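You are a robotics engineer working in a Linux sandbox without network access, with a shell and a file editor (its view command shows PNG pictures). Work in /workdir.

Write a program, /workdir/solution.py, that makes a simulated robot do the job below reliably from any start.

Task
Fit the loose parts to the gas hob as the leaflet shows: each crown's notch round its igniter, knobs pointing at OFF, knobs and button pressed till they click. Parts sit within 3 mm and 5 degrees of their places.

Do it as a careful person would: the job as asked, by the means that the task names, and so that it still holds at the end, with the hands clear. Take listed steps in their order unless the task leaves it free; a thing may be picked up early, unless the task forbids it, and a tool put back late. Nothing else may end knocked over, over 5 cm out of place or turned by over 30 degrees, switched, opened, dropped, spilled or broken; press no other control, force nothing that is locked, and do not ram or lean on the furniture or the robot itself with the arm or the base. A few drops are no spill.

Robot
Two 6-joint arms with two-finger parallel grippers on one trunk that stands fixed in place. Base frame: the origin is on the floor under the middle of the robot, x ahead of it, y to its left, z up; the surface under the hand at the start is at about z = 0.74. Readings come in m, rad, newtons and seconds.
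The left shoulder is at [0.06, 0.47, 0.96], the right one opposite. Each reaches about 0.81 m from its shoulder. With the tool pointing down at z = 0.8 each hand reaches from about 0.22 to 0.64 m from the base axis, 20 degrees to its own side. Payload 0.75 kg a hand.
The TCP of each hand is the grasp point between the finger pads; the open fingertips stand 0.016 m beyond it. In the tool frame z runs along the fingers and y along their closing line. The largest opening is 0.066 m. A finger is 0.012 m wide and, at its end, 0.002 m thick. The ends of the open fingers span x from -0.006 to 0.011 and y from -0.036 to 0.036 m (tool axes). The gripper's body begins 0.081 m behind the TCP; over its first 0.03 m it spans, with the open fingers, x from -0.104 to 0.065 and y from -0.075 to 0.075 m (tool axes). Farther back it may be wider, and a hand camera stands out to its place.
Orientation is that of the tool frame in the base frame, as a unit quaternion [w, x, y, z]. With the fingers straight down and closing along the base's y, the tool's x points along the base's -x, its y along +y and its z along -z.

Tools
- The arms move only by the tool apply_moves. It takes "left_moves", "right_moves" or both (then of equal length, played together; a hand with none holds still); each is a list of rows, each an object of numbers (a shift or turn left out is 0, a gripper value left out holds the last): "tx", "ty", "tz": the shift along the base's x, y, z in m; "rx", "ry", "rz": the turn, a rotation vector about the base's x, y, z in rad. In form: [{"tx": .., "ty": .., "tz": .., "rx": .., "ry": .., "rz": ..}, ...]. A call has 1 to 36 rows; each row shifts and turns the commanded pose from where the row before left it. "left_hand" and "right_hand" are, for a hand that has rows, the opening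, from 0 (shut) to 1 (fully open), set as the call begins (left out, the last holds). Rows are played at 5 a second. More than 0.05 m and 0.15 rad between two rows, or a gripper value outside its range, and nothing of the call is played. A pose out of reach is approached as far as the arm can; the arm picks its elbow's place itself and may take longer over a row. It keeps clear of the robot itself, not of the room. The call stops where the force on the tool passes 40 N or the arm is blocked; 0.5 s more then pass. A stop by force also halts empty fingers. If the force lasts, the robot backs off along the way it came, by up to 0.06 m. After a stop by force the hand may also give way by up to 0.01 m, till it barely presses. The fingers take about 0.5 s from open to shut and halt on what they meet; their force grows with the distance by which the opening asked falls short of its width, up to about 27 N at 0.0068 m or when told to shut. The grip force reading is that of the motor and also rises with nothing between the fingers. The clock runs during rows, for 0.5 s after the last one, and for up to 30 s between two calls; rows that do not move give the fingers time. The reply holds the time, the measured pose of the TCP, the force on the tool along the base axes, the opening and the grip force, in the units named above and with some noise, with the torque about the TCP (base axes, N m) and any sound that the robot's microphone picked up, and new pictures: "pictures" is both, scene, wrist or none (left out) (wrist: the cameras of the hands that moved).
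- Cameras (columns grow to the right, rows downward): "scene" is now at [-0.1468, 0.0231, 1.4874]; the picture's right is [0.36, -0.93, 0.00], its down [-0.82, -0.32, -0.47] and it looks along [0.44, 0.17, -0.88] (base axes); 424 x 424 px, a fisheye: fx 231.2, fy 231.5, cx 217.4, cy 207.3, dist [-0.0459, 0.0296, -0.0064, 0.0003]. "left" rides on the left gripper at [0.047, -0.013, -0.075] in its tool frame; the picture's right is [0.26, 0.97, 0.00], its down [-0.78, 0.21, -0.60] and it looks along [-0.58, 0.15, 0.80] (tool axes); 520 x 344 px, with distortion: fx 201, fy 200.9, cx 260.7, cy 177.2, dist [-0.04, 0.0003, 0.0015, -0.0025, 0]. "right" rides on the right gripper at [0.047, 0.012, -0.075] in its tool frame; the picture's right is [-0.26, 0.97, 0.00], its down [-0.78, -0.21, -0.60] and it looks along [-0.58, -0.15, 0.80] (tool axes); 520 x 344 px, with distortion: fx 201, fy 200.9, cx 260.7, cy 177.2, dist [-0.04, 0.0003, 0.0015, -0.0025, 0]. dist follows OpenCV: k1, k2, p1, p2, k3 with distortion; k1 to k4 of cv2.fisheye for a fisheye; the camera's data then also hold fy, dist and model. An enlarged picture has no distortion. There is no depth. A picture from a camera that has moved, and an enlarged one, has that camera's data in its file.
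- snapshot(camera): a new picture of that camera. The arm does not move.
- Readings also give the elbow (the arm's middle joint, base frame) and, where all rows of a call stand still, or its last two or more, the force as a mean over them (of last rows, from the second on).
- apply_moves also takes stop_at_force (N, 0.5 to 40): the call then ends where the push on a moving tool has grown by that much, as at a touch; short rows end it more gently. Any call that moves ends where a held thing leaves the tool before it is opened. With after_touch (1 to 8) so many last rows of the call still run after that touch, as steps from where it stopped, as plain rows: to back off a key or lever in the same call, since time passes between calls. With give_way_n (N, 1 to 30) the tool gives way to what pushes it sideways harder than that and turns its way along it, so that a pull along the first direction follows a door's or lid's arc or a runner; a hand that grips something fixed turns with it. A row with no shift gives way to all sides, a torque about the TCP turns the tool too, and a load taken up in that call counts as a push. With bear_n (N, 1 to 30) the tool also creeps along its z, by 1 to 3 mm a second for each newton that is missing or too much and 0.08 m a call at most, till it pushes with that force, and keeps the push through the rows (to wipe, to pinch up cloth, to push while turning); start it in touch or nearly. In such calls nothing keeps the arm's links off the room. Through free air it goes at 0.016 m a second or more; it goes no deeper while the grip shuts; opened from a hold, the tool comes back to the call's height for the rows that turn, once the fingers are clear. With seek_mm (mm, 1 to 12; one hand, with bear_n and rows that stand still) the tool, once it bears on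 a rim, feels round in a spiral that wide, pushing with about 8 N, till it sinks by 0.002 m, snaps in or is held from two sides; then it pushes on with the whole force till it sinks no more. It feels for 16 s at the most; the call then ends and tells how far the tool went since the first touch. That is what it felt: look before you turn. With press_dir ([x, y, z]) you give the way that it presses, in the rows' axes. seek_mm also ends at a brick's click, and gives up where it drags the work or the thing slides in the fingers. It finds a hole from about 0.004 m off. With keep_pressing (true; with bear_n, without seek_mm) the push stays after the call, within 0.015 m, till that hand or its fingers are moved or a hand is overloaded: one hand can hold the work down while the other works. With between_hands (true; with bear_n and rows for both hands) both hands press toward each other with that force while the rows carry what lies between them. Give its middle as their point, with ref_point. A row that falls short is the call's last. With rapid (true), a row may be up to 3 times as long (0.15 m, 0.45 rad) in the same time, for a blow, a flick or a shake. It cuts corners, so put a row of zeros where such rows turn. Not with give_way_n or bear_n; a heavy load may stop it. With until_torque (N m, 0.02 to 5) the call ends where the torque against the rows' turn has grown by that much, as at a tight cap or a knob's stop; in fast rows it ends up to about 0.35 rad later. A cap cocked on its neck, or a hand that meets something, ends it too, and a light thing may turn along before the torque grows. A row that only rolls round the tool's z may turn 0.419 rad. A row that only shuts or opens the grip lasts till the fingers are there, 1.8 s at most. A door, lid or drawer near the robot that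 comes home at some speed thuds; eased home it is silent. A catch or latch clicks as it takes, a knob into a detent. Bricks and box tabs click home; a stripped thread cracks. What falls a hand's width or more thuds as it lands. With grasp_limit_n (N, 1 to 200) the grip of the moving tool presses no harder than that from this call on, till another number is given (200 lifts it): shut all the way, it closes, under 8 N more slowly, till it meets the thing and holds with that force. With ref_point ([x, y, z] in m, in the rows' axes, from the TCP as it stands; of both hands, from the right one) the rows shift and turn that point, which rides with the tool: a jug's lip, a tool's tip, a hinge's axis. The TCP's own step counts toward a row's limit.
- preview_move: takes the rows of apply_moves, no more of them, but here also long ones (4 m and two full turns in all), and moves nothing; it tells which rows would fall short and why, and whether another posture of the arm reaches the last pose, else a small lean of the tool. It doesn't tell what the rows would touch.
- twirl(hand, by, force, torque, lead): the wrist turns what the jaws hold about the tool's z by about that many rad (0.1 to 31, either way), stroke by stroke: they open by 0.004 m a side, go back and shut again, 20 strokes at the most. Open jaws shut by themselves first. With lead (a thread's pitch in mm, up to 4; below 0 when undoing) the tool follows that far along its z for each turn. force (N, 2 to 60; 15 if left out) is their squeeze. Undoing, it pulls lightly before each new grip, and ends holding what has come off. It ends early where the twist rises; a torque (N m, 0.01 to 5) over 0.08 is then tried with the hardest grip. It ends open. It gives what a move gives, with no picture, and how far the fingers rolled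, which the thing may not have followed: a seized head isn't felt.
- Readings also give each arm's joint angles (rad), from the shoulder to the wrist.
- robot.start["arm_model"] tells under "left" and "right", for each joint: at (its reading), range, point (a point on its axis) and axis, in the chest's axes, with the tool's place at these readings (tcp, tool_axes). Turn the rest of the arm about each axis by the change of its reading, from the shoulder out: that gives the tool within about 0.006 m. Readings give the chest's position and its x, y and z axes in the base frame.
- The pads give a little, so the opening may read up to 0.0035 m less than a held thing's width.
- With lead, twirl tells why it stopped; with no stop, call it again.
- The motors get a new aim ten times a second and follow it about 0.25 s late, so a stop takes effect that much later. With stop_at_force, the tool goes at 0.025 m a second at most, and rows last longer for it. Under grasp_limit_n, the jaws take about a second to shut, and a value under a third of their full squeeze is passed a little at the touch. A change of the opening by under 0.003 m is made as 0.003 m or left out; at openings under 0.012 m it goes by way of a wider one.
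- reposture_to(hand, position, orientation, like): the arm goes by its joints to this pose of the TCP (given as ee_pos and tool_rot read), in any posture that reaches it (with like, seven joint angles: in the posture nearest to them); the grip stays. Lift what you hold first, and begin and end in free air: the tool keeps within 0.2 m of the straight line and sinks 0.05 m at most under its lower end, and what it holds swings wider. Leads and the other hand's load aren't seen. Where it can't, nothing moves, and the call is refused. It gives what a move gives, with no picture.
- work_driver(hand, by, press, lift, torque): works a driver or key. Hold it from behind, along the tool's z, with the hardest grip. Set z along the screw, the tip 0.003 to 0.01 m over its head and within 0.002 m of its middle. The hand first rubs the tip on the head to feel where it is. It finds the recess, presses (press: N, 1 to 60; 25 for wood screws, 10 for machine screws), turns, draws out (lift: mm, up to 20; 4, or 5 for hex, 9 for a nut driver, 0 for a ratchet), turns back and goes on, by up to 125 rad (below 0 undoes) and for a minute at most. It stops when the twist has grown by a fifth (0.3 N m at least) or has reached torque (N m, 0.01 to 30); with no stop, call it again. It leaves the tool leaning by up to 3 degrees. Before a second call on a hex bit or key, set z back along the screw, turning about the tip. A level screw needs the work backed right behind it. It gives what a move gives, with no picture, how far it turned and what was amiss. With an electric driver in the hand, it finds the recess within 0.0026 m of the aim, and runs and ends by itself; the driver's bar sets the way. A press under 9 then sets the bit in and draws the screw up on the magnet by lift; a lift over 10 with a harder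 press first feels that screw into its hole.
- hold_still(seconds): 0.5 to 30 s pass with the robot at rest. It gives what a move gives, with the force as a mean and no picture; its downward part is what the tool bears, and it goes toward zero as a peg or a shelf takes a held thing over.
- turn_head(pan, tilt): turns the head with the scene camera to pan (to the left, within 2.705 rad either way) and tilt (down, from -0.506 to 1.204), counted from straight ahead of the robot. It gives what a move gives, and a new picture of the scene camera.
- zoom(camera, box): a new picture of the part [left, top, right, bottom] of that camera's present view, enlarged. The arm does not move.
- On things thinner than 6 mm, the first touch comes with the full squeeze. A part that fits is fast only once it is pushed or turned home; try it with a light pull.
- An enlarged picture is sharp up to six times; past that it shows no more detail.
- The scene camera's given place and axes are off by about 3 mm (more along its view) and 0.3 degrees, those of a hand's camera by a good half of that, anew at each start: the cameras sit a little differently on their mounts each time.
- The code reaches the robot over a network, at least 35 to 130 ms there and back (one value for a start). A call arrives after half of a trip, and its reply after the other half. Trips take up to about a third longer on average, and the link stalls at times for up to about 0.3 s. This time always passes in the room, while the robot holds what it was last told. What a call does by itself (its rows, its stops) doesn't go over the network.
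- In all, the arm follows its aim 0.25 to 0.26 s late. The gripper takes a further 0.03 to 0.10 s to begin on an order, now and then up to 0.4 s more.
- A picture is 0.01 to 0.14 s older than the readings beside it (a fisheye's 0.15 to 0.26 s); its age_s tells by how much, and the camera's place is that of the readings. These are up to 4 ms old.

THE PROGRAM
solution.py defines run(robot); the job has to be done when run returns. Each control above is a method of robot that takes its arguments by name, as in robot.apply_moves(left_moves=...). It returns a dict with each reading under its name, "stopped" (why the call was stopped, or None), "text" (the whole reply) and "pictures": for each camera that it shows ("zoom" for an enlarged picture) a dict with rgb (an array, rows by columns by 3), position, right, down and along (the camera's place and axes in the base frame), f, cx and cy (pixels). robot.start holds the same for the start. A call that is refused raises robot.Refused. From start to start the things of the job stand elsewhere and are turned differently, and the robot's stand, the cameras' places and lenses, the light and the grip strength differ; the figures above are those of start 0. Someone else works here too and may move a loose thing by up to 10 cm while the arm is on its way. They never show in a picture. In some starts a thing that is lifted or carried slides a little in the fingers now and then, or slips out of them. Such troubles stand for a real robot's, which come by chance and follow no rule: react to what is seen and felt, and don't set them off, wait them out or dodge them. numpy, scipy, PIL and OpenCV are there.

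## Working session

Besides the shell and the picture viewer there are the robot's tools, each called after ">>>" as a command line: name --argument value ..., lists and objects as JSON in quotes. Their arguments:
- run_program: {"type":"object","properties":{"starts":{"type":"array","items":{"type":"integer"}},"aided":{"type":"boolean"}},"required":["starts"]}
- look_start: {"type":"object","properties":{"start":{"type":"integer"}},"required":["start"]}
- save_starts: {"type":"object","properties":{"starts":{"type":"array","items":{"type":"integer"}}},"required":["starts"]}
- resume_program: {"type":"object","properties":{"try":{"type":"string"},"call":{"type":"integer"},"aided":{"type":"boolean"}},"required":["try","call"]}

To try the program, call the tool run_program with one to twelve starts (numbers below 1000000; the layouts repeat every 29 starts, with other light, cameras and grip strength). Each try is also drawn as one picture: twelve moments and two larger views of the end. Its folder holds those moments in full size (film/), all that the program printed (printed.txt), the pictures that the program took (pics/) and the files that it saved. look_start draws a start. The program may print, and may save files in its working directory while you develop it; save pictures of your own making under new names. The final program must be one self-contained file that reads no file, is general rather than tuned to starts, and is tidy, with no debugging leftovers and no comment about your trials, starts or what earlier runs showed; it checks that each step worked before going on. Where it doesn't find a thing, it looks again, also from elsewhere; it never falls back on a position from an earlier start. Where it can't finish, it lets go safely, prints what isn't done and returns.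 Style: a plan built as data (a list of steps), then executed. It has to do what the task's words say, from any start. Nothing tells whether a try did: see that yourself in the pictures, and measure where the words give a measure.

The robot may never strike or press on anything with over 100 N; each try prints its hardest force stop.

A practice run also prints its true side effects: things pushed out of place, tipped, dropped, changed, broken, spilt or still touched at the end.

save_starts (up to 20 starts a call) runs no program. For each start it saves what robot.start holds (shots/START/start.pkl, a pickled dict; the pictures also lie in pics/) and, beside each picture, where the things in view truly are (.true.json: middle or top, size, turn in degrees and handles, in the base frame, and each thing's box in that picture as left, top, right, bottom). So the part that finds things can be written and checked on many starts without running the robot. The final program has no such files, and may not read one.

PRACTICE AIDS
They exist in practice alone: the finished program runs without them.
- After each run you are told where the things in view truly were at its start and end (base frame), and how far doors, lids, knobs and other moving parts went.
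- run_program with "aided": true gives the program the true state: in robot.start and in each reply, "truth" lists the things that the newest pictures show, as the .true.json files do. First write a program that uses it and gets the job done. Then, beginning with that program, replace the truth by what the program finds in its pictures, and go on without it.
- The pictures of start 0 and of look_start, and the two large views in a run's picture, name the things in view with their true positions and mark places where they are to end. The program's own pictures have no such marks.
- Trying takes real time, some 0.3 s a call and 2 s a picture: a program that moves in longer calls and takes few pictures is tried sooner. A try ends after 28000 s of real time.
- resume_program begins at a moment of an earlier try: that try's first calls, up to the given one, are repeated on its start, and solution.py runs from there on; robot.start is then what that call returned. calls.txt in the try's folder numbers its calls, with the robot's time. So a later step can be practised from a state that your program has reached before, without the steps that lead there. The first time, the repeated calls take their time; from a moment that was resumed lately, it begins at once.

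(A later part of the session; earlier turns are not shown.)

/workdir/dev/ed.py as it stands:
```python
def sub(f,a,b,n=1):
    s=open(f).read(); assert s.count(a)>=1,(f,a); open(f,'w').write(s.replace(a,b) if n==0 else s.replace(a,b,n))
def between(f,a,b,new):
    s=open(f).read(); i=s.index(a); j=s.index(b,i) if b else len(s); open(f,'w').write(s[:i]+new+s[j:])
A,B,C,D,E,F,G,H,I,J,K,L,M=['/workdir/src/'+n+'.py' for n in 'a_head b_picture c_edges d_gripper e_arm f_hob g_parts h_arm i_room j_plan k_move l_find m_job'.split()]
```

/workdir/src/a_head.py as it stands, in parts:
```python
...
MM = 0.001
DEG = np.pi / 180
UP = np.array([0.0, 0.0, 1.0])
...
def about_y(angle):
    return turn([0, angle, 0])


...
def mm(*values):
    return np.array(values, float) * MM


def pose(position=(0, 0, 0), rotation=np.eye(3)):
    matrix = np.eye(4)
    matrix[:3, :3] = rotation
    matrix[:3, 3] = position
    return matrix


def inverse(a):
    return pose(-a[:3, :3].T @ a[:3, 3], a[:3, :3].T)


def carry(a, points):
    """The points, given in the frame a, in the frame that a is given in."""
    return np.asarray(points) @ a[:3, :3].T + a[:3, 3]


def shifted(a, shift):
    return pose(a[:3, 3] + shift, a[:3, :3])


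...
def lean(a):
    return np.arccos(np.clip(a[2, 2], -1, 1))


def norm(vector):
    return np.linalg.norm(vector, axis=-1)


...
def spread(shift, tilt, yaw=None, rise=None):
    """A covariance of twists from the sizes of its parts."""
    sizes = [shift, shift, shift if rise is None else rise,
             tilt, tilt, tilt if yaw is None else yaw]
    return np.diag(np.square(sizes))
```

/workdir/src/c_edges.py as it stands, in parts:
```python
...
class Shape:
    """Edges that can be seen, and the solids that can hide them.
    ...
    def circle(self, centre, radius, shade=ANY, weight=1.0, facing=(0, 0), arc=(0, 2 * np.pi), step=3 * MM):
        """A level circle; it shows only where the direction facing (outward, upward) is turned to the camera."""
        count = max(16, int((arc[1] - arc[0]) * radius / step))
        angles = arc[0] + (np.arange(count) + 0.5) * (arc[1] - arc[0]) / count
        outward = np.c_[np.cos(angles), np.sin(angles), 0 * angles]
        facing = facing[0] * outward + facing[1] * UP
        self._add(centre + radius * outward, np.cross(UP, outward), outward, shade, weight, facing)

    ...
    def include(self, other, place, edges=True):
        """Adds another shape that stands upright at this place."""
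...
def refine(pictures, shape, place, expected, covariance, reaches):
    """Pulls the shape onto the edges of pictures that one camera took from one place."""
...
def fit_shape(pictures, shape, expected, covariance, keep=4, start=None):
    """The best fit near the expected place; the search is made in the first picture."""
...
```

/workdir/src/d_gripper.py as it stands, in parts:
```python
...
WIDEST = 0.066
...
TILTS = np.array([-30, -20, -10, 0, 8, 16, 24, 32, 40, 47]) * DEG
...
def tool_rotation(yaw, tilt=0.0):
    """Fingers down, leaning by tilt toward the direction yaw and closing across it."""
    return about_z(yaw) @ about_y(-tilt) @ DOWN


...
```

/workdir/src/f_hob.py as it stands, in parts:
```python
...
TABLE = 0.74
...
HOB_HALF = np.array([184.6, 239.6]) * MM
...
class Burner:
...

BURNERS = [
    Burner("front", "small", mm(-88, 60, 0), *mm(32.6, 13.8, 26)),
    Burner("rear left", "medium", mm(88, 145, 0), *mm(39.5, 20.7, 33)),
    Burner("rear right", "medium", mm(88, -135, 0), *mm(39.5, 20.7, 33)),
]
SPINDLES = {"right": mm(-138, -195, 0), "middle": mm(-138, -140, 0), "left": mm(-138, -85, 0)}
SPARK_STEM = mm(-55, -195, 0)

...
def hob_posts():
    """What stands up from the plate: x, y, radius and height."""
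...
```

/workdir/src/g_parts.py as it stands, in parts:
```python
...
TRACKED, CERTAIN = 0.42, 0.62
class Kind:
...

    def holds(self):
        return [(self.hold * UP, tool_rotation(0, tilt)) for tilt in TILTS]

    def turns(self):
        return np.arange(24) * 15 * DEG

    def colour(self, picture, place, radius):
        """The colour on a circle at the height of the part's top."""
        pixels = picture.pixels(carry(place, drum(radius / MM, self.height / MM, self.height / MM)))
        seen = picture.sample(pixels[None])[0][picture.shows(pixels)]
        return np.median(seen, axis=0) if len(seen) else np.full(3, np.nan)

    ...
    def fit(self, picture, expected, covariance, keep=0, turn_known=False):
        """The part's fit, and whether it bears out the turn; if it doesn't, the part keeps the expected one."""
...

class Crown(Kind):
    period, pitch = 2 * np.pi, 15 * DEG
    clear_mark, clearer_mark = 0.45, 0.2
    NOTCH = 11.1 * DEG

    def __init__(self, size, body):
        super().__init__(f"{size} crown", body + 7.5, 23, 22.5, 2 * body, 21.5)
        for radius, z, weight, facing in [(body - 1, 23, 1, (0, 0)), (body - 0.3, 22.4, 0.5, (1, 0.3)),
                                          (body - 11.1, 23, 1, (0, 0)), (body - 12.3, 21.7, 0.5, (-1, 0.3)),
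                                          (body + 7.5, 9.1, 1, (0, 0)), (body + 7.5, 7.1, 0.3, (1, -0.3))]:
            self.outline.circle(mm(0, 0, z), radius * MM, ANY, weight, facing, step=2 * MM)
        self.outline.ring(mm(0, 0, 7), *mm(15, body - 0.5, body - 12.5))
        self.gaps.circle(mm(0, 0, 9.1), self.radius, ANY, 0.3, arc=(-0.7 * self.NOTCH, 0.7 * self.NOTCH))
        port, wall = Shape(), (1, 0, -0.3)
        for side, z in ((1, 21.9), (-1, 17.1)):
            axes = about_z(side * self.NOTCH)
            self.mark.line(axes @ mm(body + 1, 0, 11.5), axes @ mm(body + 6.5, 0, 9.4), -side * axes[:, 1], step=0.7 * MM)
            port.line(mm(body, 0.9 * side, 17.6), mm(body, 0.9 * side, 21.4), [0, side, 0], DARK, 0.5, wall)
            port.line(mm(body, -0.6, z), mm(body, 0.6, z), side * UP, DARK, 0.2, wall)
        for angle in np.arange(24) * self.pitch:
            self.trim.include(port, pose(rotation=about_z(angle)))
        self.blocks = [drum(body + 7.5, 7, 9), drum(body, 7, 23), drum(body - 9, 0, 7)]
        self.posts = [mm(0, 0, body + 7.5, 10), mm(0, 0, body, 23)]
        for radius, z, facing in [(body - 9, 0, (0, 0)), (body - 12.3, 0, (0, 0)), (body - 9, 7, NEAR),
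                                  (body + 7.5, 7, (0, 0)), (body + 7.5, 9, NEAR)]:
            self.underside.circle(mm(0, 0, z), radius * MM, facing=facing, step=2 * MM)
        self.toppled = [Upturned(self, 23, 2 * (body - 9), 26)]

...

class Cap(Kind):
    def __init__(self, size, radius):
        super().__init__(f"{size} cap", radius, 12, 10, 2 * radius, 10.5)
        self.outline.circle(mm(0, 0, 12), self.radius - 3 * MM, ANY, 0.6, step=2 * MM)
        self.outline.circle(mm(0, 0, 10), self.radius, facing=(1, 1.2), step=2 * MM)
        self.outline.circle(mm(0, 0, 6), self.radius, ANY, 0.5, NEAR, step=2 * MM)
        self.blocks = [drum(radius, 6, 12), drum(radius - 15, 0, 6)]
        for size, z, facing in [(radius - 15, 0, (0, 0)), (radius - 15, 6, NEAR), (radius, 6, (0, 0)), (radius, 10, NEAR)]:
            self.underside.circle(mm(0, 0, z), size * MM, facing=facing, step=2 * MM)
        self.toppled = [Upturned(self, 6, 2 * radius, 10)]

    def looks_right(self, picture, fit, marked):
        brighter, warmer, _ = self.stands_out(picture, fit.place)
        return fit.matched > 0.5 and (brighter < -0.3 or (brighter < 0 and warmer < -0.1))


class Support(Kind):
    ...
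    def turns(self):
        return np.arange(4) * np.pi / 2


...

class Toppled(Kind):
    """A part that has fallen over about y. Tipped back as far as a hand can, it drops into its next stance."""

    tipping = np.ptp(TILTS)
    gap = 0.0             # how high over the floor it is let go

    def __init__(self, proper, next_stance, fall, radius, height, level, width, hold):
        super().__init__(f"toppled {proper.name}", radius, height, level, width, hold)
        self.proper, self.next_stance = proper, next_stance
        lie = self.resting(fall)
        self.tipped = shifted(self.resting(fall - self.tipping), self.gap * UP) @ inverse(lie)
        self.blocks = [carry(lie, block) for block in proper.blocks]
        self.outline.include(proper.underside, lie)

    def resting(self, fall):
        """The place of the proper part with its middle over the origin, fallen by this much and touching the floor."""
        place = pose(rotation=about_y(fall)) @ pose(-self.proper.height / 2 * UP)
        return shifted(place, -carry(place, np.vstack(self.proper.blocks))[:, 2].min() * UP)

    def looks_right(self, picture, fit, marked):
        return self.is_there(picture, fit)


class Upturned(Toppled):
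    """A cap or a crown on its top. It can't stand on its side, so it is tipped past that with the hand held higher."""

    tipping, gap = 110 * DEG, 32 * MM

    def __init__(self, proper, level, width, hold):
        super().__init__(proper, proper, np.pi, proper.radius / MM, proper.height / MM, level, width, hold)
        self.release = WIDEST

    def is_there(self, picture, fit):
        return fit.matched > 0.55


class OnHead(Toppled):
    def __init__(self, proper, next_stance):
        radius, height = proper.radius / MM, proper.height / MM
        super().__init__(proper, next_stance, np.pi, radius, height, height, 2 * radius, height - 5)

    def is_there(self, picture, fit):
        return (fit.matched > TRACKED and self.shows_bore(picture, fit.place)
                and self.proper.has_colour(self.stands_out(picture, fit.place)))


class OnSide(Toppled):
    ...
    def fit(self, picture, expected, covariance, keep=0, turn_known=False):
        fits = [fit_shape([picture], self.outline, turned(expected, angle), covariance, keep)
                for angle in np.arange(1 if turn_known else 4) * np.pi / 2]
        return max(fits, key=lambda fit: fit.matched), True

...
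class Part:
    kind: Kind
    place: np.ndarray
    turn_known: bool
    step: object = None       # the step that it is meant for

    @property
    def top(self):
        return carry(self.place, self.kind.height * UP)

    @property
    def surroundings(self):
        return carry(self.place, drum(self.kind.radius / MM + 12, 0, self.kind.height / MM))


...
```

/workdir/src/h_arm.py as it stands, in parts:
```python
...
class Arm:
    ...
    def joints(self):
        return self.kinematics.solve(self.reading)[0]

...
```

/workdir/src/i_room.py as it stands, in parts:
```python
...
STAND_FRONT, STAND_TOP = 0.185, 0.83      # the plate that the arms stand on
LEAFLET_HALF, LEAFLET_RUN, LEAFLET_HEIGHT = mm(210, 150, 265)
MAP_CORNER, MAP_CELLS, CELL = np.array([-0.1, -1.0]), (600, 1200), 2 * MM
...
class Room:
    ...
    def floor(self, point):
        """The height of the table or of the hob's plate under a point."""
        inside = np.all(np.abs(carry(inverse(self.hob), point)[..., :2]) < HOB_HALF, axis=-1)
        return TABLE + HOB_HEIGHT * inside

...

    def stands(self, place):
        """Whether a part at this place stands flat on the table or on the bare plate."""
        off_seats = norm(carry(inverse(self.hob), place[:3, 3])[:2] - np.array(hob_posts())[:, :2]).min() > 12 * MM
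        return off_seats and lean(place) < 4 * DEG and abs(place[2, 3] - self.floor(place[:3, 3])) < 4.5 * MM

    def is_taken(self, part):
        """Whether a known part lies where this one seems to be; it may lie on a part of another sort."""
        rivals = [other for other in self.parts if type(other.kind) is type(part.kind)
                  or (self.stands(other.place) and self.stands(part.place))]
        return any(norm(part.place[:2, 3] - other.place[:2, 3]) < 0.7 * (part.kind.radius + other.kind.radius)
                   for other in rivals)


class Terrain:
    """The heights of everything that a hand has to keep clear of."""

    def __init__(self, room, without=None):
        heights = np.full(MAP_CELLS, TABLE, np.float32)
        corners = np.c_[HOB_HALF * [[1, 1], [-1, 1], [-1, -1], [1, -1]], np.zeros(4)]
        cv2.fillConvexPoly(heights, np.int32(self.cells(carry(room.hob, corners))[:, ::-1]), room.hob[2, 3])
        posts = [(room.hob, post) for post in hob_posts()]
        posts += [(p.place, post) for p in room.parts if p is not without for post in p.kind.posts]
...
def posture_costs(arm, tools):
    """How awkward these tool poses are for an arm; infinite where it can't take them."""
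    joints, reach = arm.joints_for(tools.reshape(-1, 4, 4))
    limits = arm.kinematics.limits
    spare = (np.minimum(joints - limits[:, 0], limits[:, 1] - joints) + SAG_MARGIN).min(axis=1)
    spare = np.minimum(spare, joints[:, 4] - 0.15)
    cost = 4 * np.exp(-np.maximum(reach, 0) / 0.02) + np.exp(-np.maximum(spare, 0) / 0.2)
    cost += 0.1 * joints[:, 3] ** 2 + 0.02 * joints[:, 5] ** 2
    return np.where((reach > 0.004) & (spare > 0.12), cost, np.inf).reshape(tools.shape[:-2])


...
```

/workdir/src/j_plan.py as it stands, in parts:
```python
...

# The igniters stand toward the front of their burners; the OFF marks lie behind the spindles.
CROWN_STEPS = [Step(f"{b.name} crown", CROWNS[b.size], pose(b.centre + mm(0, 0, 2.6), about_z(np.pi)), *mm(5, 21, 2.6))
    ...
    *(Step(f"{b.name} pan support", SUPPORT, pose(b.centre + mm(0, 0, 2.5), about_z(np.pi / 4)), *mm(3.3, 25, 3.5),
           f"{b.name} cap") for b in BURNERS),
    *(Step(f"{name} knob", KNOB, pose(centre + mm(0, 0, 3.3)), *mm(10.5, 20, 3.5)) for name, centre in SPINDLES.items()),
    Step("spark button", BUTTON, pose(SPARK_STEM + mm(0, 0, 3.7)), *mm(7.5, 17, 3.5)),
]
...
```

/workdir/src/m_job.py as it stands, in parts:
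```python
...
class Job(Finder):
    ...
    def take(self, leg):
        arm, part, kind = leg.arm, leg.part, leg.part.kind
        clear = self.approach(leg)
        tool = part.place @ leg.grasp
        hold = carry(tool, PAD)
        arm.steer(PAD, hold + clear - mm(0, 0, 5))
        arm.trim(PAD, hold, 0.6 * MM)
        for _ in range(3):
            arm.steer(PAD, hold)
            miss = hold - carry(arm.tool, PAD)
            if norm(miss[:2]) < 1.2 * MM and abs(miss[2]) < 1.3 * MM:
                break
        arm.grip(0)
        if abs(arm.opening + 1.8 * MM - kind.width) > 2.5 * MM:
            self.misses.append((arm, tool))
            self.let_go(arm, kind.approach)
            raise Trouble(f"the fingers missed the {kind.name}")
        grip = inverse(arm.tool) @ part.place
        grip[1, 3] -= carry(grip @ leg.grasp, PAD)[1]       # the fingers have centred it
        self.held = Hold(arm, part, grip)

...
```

```bash
cd /workdir && cat runs/02[125]*/log.txt | grep " LEG " | sed -E 's/.* q \[//; s/\]//' | awk '{v=$4<0?-$4:$4; h[int(v*4)]++} END{for(k in h) print k/4,h[k]}' | sort -n | tr '\n' ';'; cat > /tmp/e2.py <<'E'
exec(open('dev/ed.py').read())
# order: far seats first
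between(F, "BURNERS = [", "SPARK_STEM", '''BURNERS = [
    Burner("rear left", "medium", mm(88, 145, 0), *mm(39.5, 20.7, 33)),
    Burner("front", "small", mm(-88, 60, 0), *mm(32.6, 13.8, 26)),
    Burner("rear right", "medium", mm(88, -135, 0), *mm(39.5, 20.7, 33)),
]
SPINDLES = {"left": mm(-138, -85, 0), "middle": mm(-138, -140, 0), "right": mm(-138, -195, 0)}
''')
sub(J, '''f"{b.name} cap") for b in BURNERS),''', '''f"{b.name} cap") for b in reversed(BURNERS)),''')
sub(J, "# The igniters stand toward", "# Of each sort, the seat farthest from the loose parts comes first, so that nothing is carried over a fitted part.\n# The igniters stand toward")
# discs
sub(G, "class Crown(Kind):", '''class Disc(Kind):
    """A flat part over a spigot."""

    sunk = 0.0            # how far below an upturned one a right one stands that shows the same rim

    def is_there(self, picture, fit):
        return fit.matched > TRACKED and not self.toppled[0].shows_spigot(picture, fit.place @ pose(self.sunk * UP))


class Crown(Disc):''')
sub(G, "class Cap(Kind):\n", "class Cap(Disc):\n    sunk = 4 * MM\n\n")
sub(G, "Upturned(self, 23, 2 * (body - 9), 26)", "Upturned(self, body - 9, 23, 2 * (body - 9), 26)")
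sub(G, "Upturned(self, 6, 2 * radius, 10)", "Upturned(self, radius - 15, 6, 2 * radius, 10)")
between(G, "class Toppled(Kind):", "class OnHead(Toppled):", '''class Toppled(Kind):
    """A part that has fallen over about y. Tipped back as far as a hand can, it drops into its next stance."""

    tipping = np.ptp(TILTS)
    headroom = 0.0        # how high its middle has to be at the least when it is tipped

    def __init__(self, proper, next_stance, fall, radius, height, level, width, hold):
        super().__init__(f"toppled {proper.name}", radius, height, level, width, hold)
        self.proper, self.next_stance = proper, next_stance
        lie = self.resting(fall)
        self.tipped = self.resting(fall - self.tipping, self.headroom) @ inverse(lie)
        self.blocks = [carry(lie, block) for block in proper.blocks]
        self.outline.include(proper.underside, lie)

    def resting(self, fall, headroom=0.0):
        """The place of the proper part with its middle over the origin, fallen by this much and touching the floor."""
        place = pose(rotation=about_y(fall)) @ pose(-self.proper.height / 2 * UP)
        return shifted(place, max(-carry(place, np.vstack(self.proper.blocks))[:, 2].min(), headroom) * UP)

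    def looks_right(self, picture, fit, marked):
        return self.is_there(picture, fit)


class Upturned(Toppled):
    """A disc on its top. It can't stand on its side, so it is taken at a steeper slant and tipped past that."""

    tipping, headroom = 110 * DEG, 38 * MM

    def __init__(self, proper, spigot, level, width, hold):
        super().__init__(proper, proper, np.pi, proper.radius / MM, proper.height / MM, level, width, hold)
        self.release = WIDEST
        self.spigot = Shape()
        self.spigot.circle(self.height * UP, spigot * MM, step=1.5 * MM)

    def holds(self):
        return [(self.hold * UP, tool_rotation(0, tilt * DEG)) for tilt in (-46, -43, -40, -20, 0, 24, 47)]

    def shows_spigot(self, picture, place):
        place = fit_shape([picture], self.outline, place, spread(2 * MM, 2 * DEG)).place
        return refine([picture], self.spigot, place, place, spread(0.7 * MM, DEG), (6, 4, 3, 2)).matched > TRACKED

    def is_there(self, picture, fit):
        return fit.matched > TRACKED and self.shows_spigot(picture, fit.place)

    def looks_right(self, picture, fit, marked):
        return fit.matched > 0.55


''')
between(G, "    def holds(self):\n        hold = [11 * MM", "    def turns(self):\n        return np.zeros(1)", '''    def holds(self):
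        """Across it, for tipping it up; or by its ends, for getting it away from something."""
        across = [([11 * MM - self.proper.height / 2, 0, self.hold], yaw) for yaw in (0, np.pi)]
        ends = [([0, -side * 0.6 * self.level, self.hold], side * np.pi / 2) for side in (1, -1)]
        return [(hold, tool_rotation(yaw, tilt)) for hold, yaw in across + ends for tilt in TILTS]

    def span(self, grasp):
        return self.proper.height if abs(grasp[0, 1]) > 0.5 else self.width

''')
sub(G, '''    def colour(self, picture, place, radius):''', '''    def span(self, grasp):
        """Its width between the fingers."""
        return self.width

    def colour(self, picture, place, radius):''')
sub(M, "abs(arm.opening + 1.8 * MM - kind.width)", "abs(arm.opening + 1.8 * MM - kind.span(leg.grasp))")
sub(G, "    step: object = None       # the step that it is meant for\n", "    step: object = None       # the step that it is meant for\n    given_up: bool = False    # no hand can get at it\n")
# room
between(I, "    def is_taken(self, part):", "class Terrain:", '''    def way_out(self, part):
        """The shift that takes a part on the table out from under the plate's rim."""
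        local = carry(inverse(self.hob), part.top)
        depths = HOB_HALF + part.kind.radius + 2 * MM - np.abs(local[:2])
        axis, under = np.argmin(depths), local[2] < -3 * MM and lean(part.place) < 15 * DEG
        return self.hob[:3, axis] * np.sign(local[axis]) * max(depths[axis], 0) * under

    def admits(self, part):
        """Whether a part can lie where it seems to: on the table or the hob, and not where something else is."""
        def doubles(other):
            apart = norm(part.place[:2, 3] - other.place[:2, 3]) / (part.kind.radius + other.kind.radius)
            if self.stands(part.place) and self.stands(other.place):
                return apart < 0.7
            return type(other.kind.proper) is type(part.kind.proper) and apart < 0.3

        lowest = carry(part.place, np.vstack(part.kind.blocks))[:, 2].min()
        borne = -8 * MM < lowest - TABLE and (lowest - TABLE < 8 * MM or lean(part.place) < 30 * DEG)
        bare_burner = part.kind is not part.kind.proper and not self.is_off_seats(part.place)
        return part.place[0, 3] > TABLE_FRONT and borne and not bare_burner and not any(map(doubles, self.parts))


''')
between(I, "    def stands(self, place):", "    def way_out", '''    def is_off_seats(self, place):
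        return norm(carry(inverse(self.hob), place[:3, 3])[:2] - np.array(hob_posts())[:, :2]).min() > 12 * MM

    def stands(self, place):
        """Whether a part at this place stands flat on the table or on the bare plate."""
        level = lean(place) < 4 * DEG and abs(place[2, 3] - self.floor(place[:3, 3])) < 4.5 * MM
        return level and self.is_off_seats(place)

''')
sub(I, "LEAFLET_HALF, LEAFLET_RUN", "TABLE_FRONT = 0.212\nLEAFLET_HALF, LEAFLET_RUN")
sub(I, "    spare = np.minimum(spare, joints[:, 4] - 0.15)\n", "    spare = np.minimum(spare, np.minimum(joints[:, 4] - 0.15, 2.4 - np.abs(joints[:, 3])))\n")
E
python3 /tmp/e2.py
```

```text
0 672;0.25 47;0.5 38;0.75 15;1 2;1.25 1;2 1;
```

```bash
cd /workdir; ls; wc -l src/*; cat dev/mk.sh; cat dev/ed.py; cat src/l_find*
```

```text
dev
pics
runs
shots
solution.py
src
src_bak1
src_bak2
src_bak3
src_bak4
start0
tools
view
   130 src/a_head.py
    77 src/b_picture.py
   233 src/c_edges.py
    61 src/d_gripper.py
    54 src/e_arm.py
    67 src/f_hob.py
   401 src/g_parts.py
   286 src/h_arm.py
   247 src/i_room.py
    51 src/j_plan.py
    73 src/k_move.py
   233 src/l_find.py
   313 src/m_job.py
  2226 total
#!/bin/sh
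# mk.sh            -> final solution.py ; mk.sh dbg [extra.py] -> with debug hooks
cd /workdir; cat src/[a-z]_*.py | python3 -c "import sys; open('solution.py','w').write(sys.stdin.read().rstrip()+'\n')"
if [ "$1" = dbg ]; then cat dev/hook.py $2 >> solution.py; fi
python3 -c "import ast; ast.parse(open('solution.py').read())"
def sub(f,a,b,n=1):
    s=open(f).read(); assert s.count(a)>=1,(f,a); open(f,'w').write(s.replace(a,b) if n==0 else s.replace(a,b,n))
def between(f,a,b,new):
    s=open(f).read(); i=s.index(a); j=s.index(b,i) if b else len(s); open(f,'w').write(s[:i]+new+s[j:])
A,B,C,D,E,F,G,H,I,J,K,L,M=['/workdir/src/'+n+'.py' for n in 'a_head b_picture c_edges d_gripper e_arm f_hob g_parts h_arm i_room j_plan k_move l_find m_job'.split()]
# --------------------------------------------------------- finding things

# Doubts about the hob's place: as a rule, and at worst.
EXACT = np.zeros((6, 6))
JOLTED = spread(2 * MM, 0.2 * DEG, 0.6 * DEG)
# Doubts about a part that stands flat, that is seen from afar, that may lean a little, or a lot.
FLAT = spread(4 * MM, 0.7 * DEG, 10 * DEG, 0.8 * MM)
AFAR = spread(4 * MM, 0.7 * DEG, 3 * DEG, 3 * MM)
LOOSE = spread(4 * MM, 8 * DEG, 5 * DEG)
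LEANING = spread(4 * MM, 20 * DEG, 5 * DEG)
HEAD_DIRECTIONS = [(0.35, 0.85), (0.6, 0.75), (0.0, 0.75), (0.35, 1.05)]
# Patches that cover the table and the hob, in the hob's frame.
TABLE_PATCHES = list(itertools.product((-0.12, 0.04, 0.19), (-0.33, -0.48, -0.63, 0.38, 0.58)))
HOB_PATCHES = list(itertools.product((-0.1, 0.1), (-0.12, 0.12)))
PATCH = 0.14


def square(centre, half):
    return centre + half * np.array([[0, 0, 0], [1, 1, 0], [1, -1, 0], [-1, 1, 0], [-1, -1, 0]])


class Finder(Mover):
    """Keeps track of the room with the cameras."""

    def __init__(self, robot):
        super().__init__(robot)
        self.head = None          # a picture of the head's present view
        self.head_error = None    # the correction of its camera's place
        self.lost_at = None       # where a part was last, till it has been looked for

    def find_hob(self):
        for least, (pan, tilt) in itertools.product((0.55, 0.0), HEAD_DIRECTIONS):
            self.head = Picture(self.link.call("turn_head", pan=pan, tilt=tilt)["pictures"]["scene"])
            found = search(self.head, HOB_SHAPE, 2 * MM, pose([0.45, 0.2, TABLE + HOB_HEIGHT]), 0.35,
                           np.arange(-20, 21, 4) * DEG, 4 * MM)
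            for _, place in found[:2]:
                close = self.link.picture("scene", self.head.frame(carry(place, HOB_SHAPE.rows[:, :3]), 5))
                fit = fit_shape([close], HOB_SHAPE, *close.expect(place, spread(6 * MM, DEG)))
                if fit.matched > 0.4:
                    hob = upright(close.camera @ fit.place, TABLE + HOB_HEIGHT)
                    self.head_error = hob @ inverse(close.camera @ fit.place)
                    self.head.camera = self.head_error @ self.head.camera
                    leaflet, matched = find_leaflet(self.head, hob)
                    if matched >= least:
                        self.room = Room(hob, leaflet)
                        return
                    break
        raise Trouble("the hob is not to be seen")

    def locate_hand(self, arm, pictures, keep=3):
        """Corrects an arm's readings by the hob, as these pictures show it; tells whether they do."""
        for picture, part in itertools.product(pictures, self.room.parts):
            picture.cover(part.kind.blocks, inverse(picture.camera) @ part.place)
        fit = fit_shape(pictures, HOB_SHAPE, *arm.expect(pictures[0], self.room.hob, JOLTED), keep=keep)
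        fit = refine(pictures, HOB_SHAPE, fit.place, *arm.expect(pictures[0], self.room.hob, EXACT), (2, 1.5))
        if fit.matched < 0.45 or fit.count < 12:
            return False
        arm.learn(pictures, self.room.hob, EXACT, fit)
        return True

    def calibrate(self, arm):
        """Learns the errors of an arm's readings from three views of the hob, the first of them from high up."""
        toward = self.room.hob[:2, 3] - arm.kinematics.shoulder[:2]
        yaw, radius = np.arctan2(toward[1], toward[0]), np.clip(norm(toward) - 0.15, 0.25, 0.52)
        good = 0
        for height, swing, tilt, farther in ((1.02, 0, 0, 0), (0.93, 0.6, 0, 0), (0.93, -0.3, 0.4, 0.08),
                                             (1.0, 0.3, 0.3, 0.04), (0.97, -0.5, 0, 0), (0.95, 0, 0.2, 0.04)):
            below = arm.kinematics.shoulder + about_z(yaw)[:, 0] * (radius + farther)
            self.travel(arm, pose([*below[:2], height if good else 1.02], tool_rotation(yaw + swing, tilt)))
            if arm.mount_matched < 0.8:
                arm.fit_mount(self.link.picture(arm.name))
            good += self.locate_hand(arm, [arm.look()], keep=8)
            if good == 3:
                return
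        if not good:
            raise Trouble(f"the {arm.name} camera doesn't find the hob")

    # One part

    def place_by_hob(self, arm, part, close, fit):
        """Takes a part's place from its fit in a close picture and, near the hob, from the hob round it."""
        part.place = close.camera @ fit.place
        if np.all(np.abs(carry(inverse(self.room.hob), part.place[:3, 3])[:2]) < HOB_HALF + 0.04):
            self.locate_hand(arm, [arm.look(), close])
            part.place = close.camera @ fit.place

    def close_look(self, arm, part):
        """An enlarged picture of a part, in which what stands higher is masked."""
        close = arm.look(part.surroundings)
        for other in self.room.parts:
            if other.top[2] > part.top[2] + 5 * MM:
                close.cover(other.kind.blocks, inverse(close.camera) @ other.place)
        return close

    def measure_capped(self, arm, crown, cap):
        close = self.close_look(arm, cap)
        over, _ = cap.kind.fit(close, *arm.expect(close, cap.place, LOOSE), 8)
        seat = inverse(close.camera) @ self.room.hob @ crown.step.seat
        fit = fit_under_cap(close, crown.kind, seat, cap.kind, over.place)
        if over.matched < TRACKED or fit.matched < TRACKED:
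            return False
        self.place_by_hob(arm, crown, close, fit)
        return True

    def measure(self, arm, part, keep=3):
        """Fits a part in a close picture; tells whether it lies about where it was."""
        for cap in part.step.covers(self.room) if part.step in CROWN_STEPS else []:
            return self.measure_capped(arm, part, cap)
        kind, close = part.kind, self.close_look(arm, part)
        if self.room.stands(part.place):
            place = upright(part.place, self.room.floor(part.place[:3, 3]))
            expected, covariance = arm.expect(close, place, FLAT)
            fit, marked = kind.fit(close, expected, covariance, keep, part.turn_known)
            if kind.is_there(close, fit):
                place = turned(place, heading(inverse(expected) @ fit.place))
                part.place = upright(arm.learn([close], place, FLAT, fit), place[2, 3])
                part.turn_known |= marked
                return True
        places = [part.place]
        if part.step and part.step.is_near(self.room, part):
            seat = self.room.hob @ part.step.seat
            places.append(turned(seat, heading(inverse(seat) @ part.place)))
        fits = [kind.fit(close, *arm.expect(close, place, LOOSE), 2 * keep + 2, part.turn_known) for place in places]
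        if all(fit.matched < CERTAIN for fit, _ in fits):
            fit, marked = kind.fit(close, *arm.expect(close, part.place, LEANING), 16, part.turn_known)
            fits += [(fit, marked)] if fit.matched > CERTAIN else []
        fit, marked = max(fits, key=lambda found: found[0].count)
        if not kind.is_there(close, fit):
            return False
        self.place_by_hob(arm, part, close, fit)
        part.turn_known |= marked
        return True

    def sights(self, part, slant=0.0):
        """Measures a part from one side after another, and yields whenever it has been seen."""
        for arm in self.views(part.top, 0.135 + part.kind.radius, 3, slant, part.place[:3, 2]):
            if self.measure(arm, part):
                yield part

    def examine(self, part):
        """Looks at a part till its turn shows; tells whether it is there at all."""
        seen = False
        for _ in self.sights(part):
            seen = True
            if part.turn_known:
                break
        return seen

    def lose(self, part):
        """Forgets a part that isn't where it was, so that it will be looked for."""
        self.room.parts.remove(part)
        self.lost_at = np.r_[part.place[:2, 3], self.room.floor(part.place[:3, 3])]
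        raise Trouble(f"the {part.kind.name} isn't where it was")

    # Missing parts

    def missing(self):
        return [kind for kind in KINDS
                if sum(part.kind.proper is kind for part in self.room.parts) < sum(step.kind is kind for step in STEPS)]

    def patch(self, x, y):
        centre = carry(self.room.hob, [x, y, 0])
        return np.r_[centre[:2], self.room.floor(centre)]

    def scan(self, picture, centre):
        """What looks like missing parts that lie flat in a patch."""
        sightings = []
        for kind, floor in itertools.product(self.missing(), np.unique(self.room.floor(square(centre, PATCH)))):
            for stance in [kind] if self.lost_at is None else [kind, *kind.toppled]:
                sightings += [(matched, part)
                              for matched, part in spot(picture, stance, pose([*centre[:2], floor]), PATCH, AFAR)
                              if self.room.floor(part.place[:3, 3]) == floor]
        return sightings

    def scan_askew(self, picture, centre):
        """What looks like missing parts that perch on something in a patch, or lean against the plate."""
        floors = [pose([*centre[:2], floor + rise])
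                  for floor in np.unique(self.room.floor(square(centre, PATCH))) for rise in mm(4, 18)]
        floors += self.room.ramps(centre, PATCH)
        return [sighting for kind, floor in itertools.product(self.missing(), floors)
                for sighting in spot(picture, kind, floor, PATCH, LOOSE, 4)]

    def scan_by_head(self, patches):
        self.park()
        sightings = []
        for centre in itertools.starmap(self.patch, patches):
            box = self.head.frame(square(centre, PATCH), 0)
            if box:
                close = self.link.picture("scene", box)
                close.camera = self.head_error @ close.camera
                sightings += self.scan(close, centre)
        return sightings

    def searches(self):
        """Sightings of missing parts, view by view: where one was lost, from the head, and all over the table."""
        if self.lost_at is not None:
            for arm in self.views(self.lost_at, 0.25, 3):
                picture = arm.look()
                yield self.scan(picture, self.lost_at)
                yield self.scan_askew(picture, self.lost_at)
            yield self.scan_by_head(TABLE_PATCHES + HOB_PATCHES)
        for slant, (x, y) in itertools.product((0.0, 0.4), TABLE_PATCHES + HOB_PATCHES):
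            centre = self.patch(x, y)
            for arm in self.views(centre, 0.25, 1, slant):
                picture = arm.look(square(centre, 0.9 * PATCH))
                yield self.scan(picture, centre)
                yield self.scan_askew(picture, centre)

    def adopt(self, sightings, trusted=False):
        """Adds the best sightings to the room, as far as parts are missing and a close look bears them out."""
        for _, part in sorted(sightings, key=lambda sighting: -sighting[0]):
            if part.kind.proper in self.missing() and not self.room.is_taken(part):
                self.room.parts.append(part)
                if not trusted and not self.examine(part):
                    self.room.parts.remove(part)

    def find(self, count):
        """Searches till this many parts are known, or nowhere is left to look."""
        for sightings in self.searches() if len(self.room.parts) < count else []:
            self.adopt(sightings)
            if len(self.room.parts) >= count:
                break
        self.lost_at = None

    def survey(self):
        self.park()
        self.find_hob()
        self.adopt(self.scan_by_head(TABLE_PATCHES), trusted=True)
        for arm in self.arms[::-1]:
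            self.calibrate(arm)
        self.find(len(STEPS))
```

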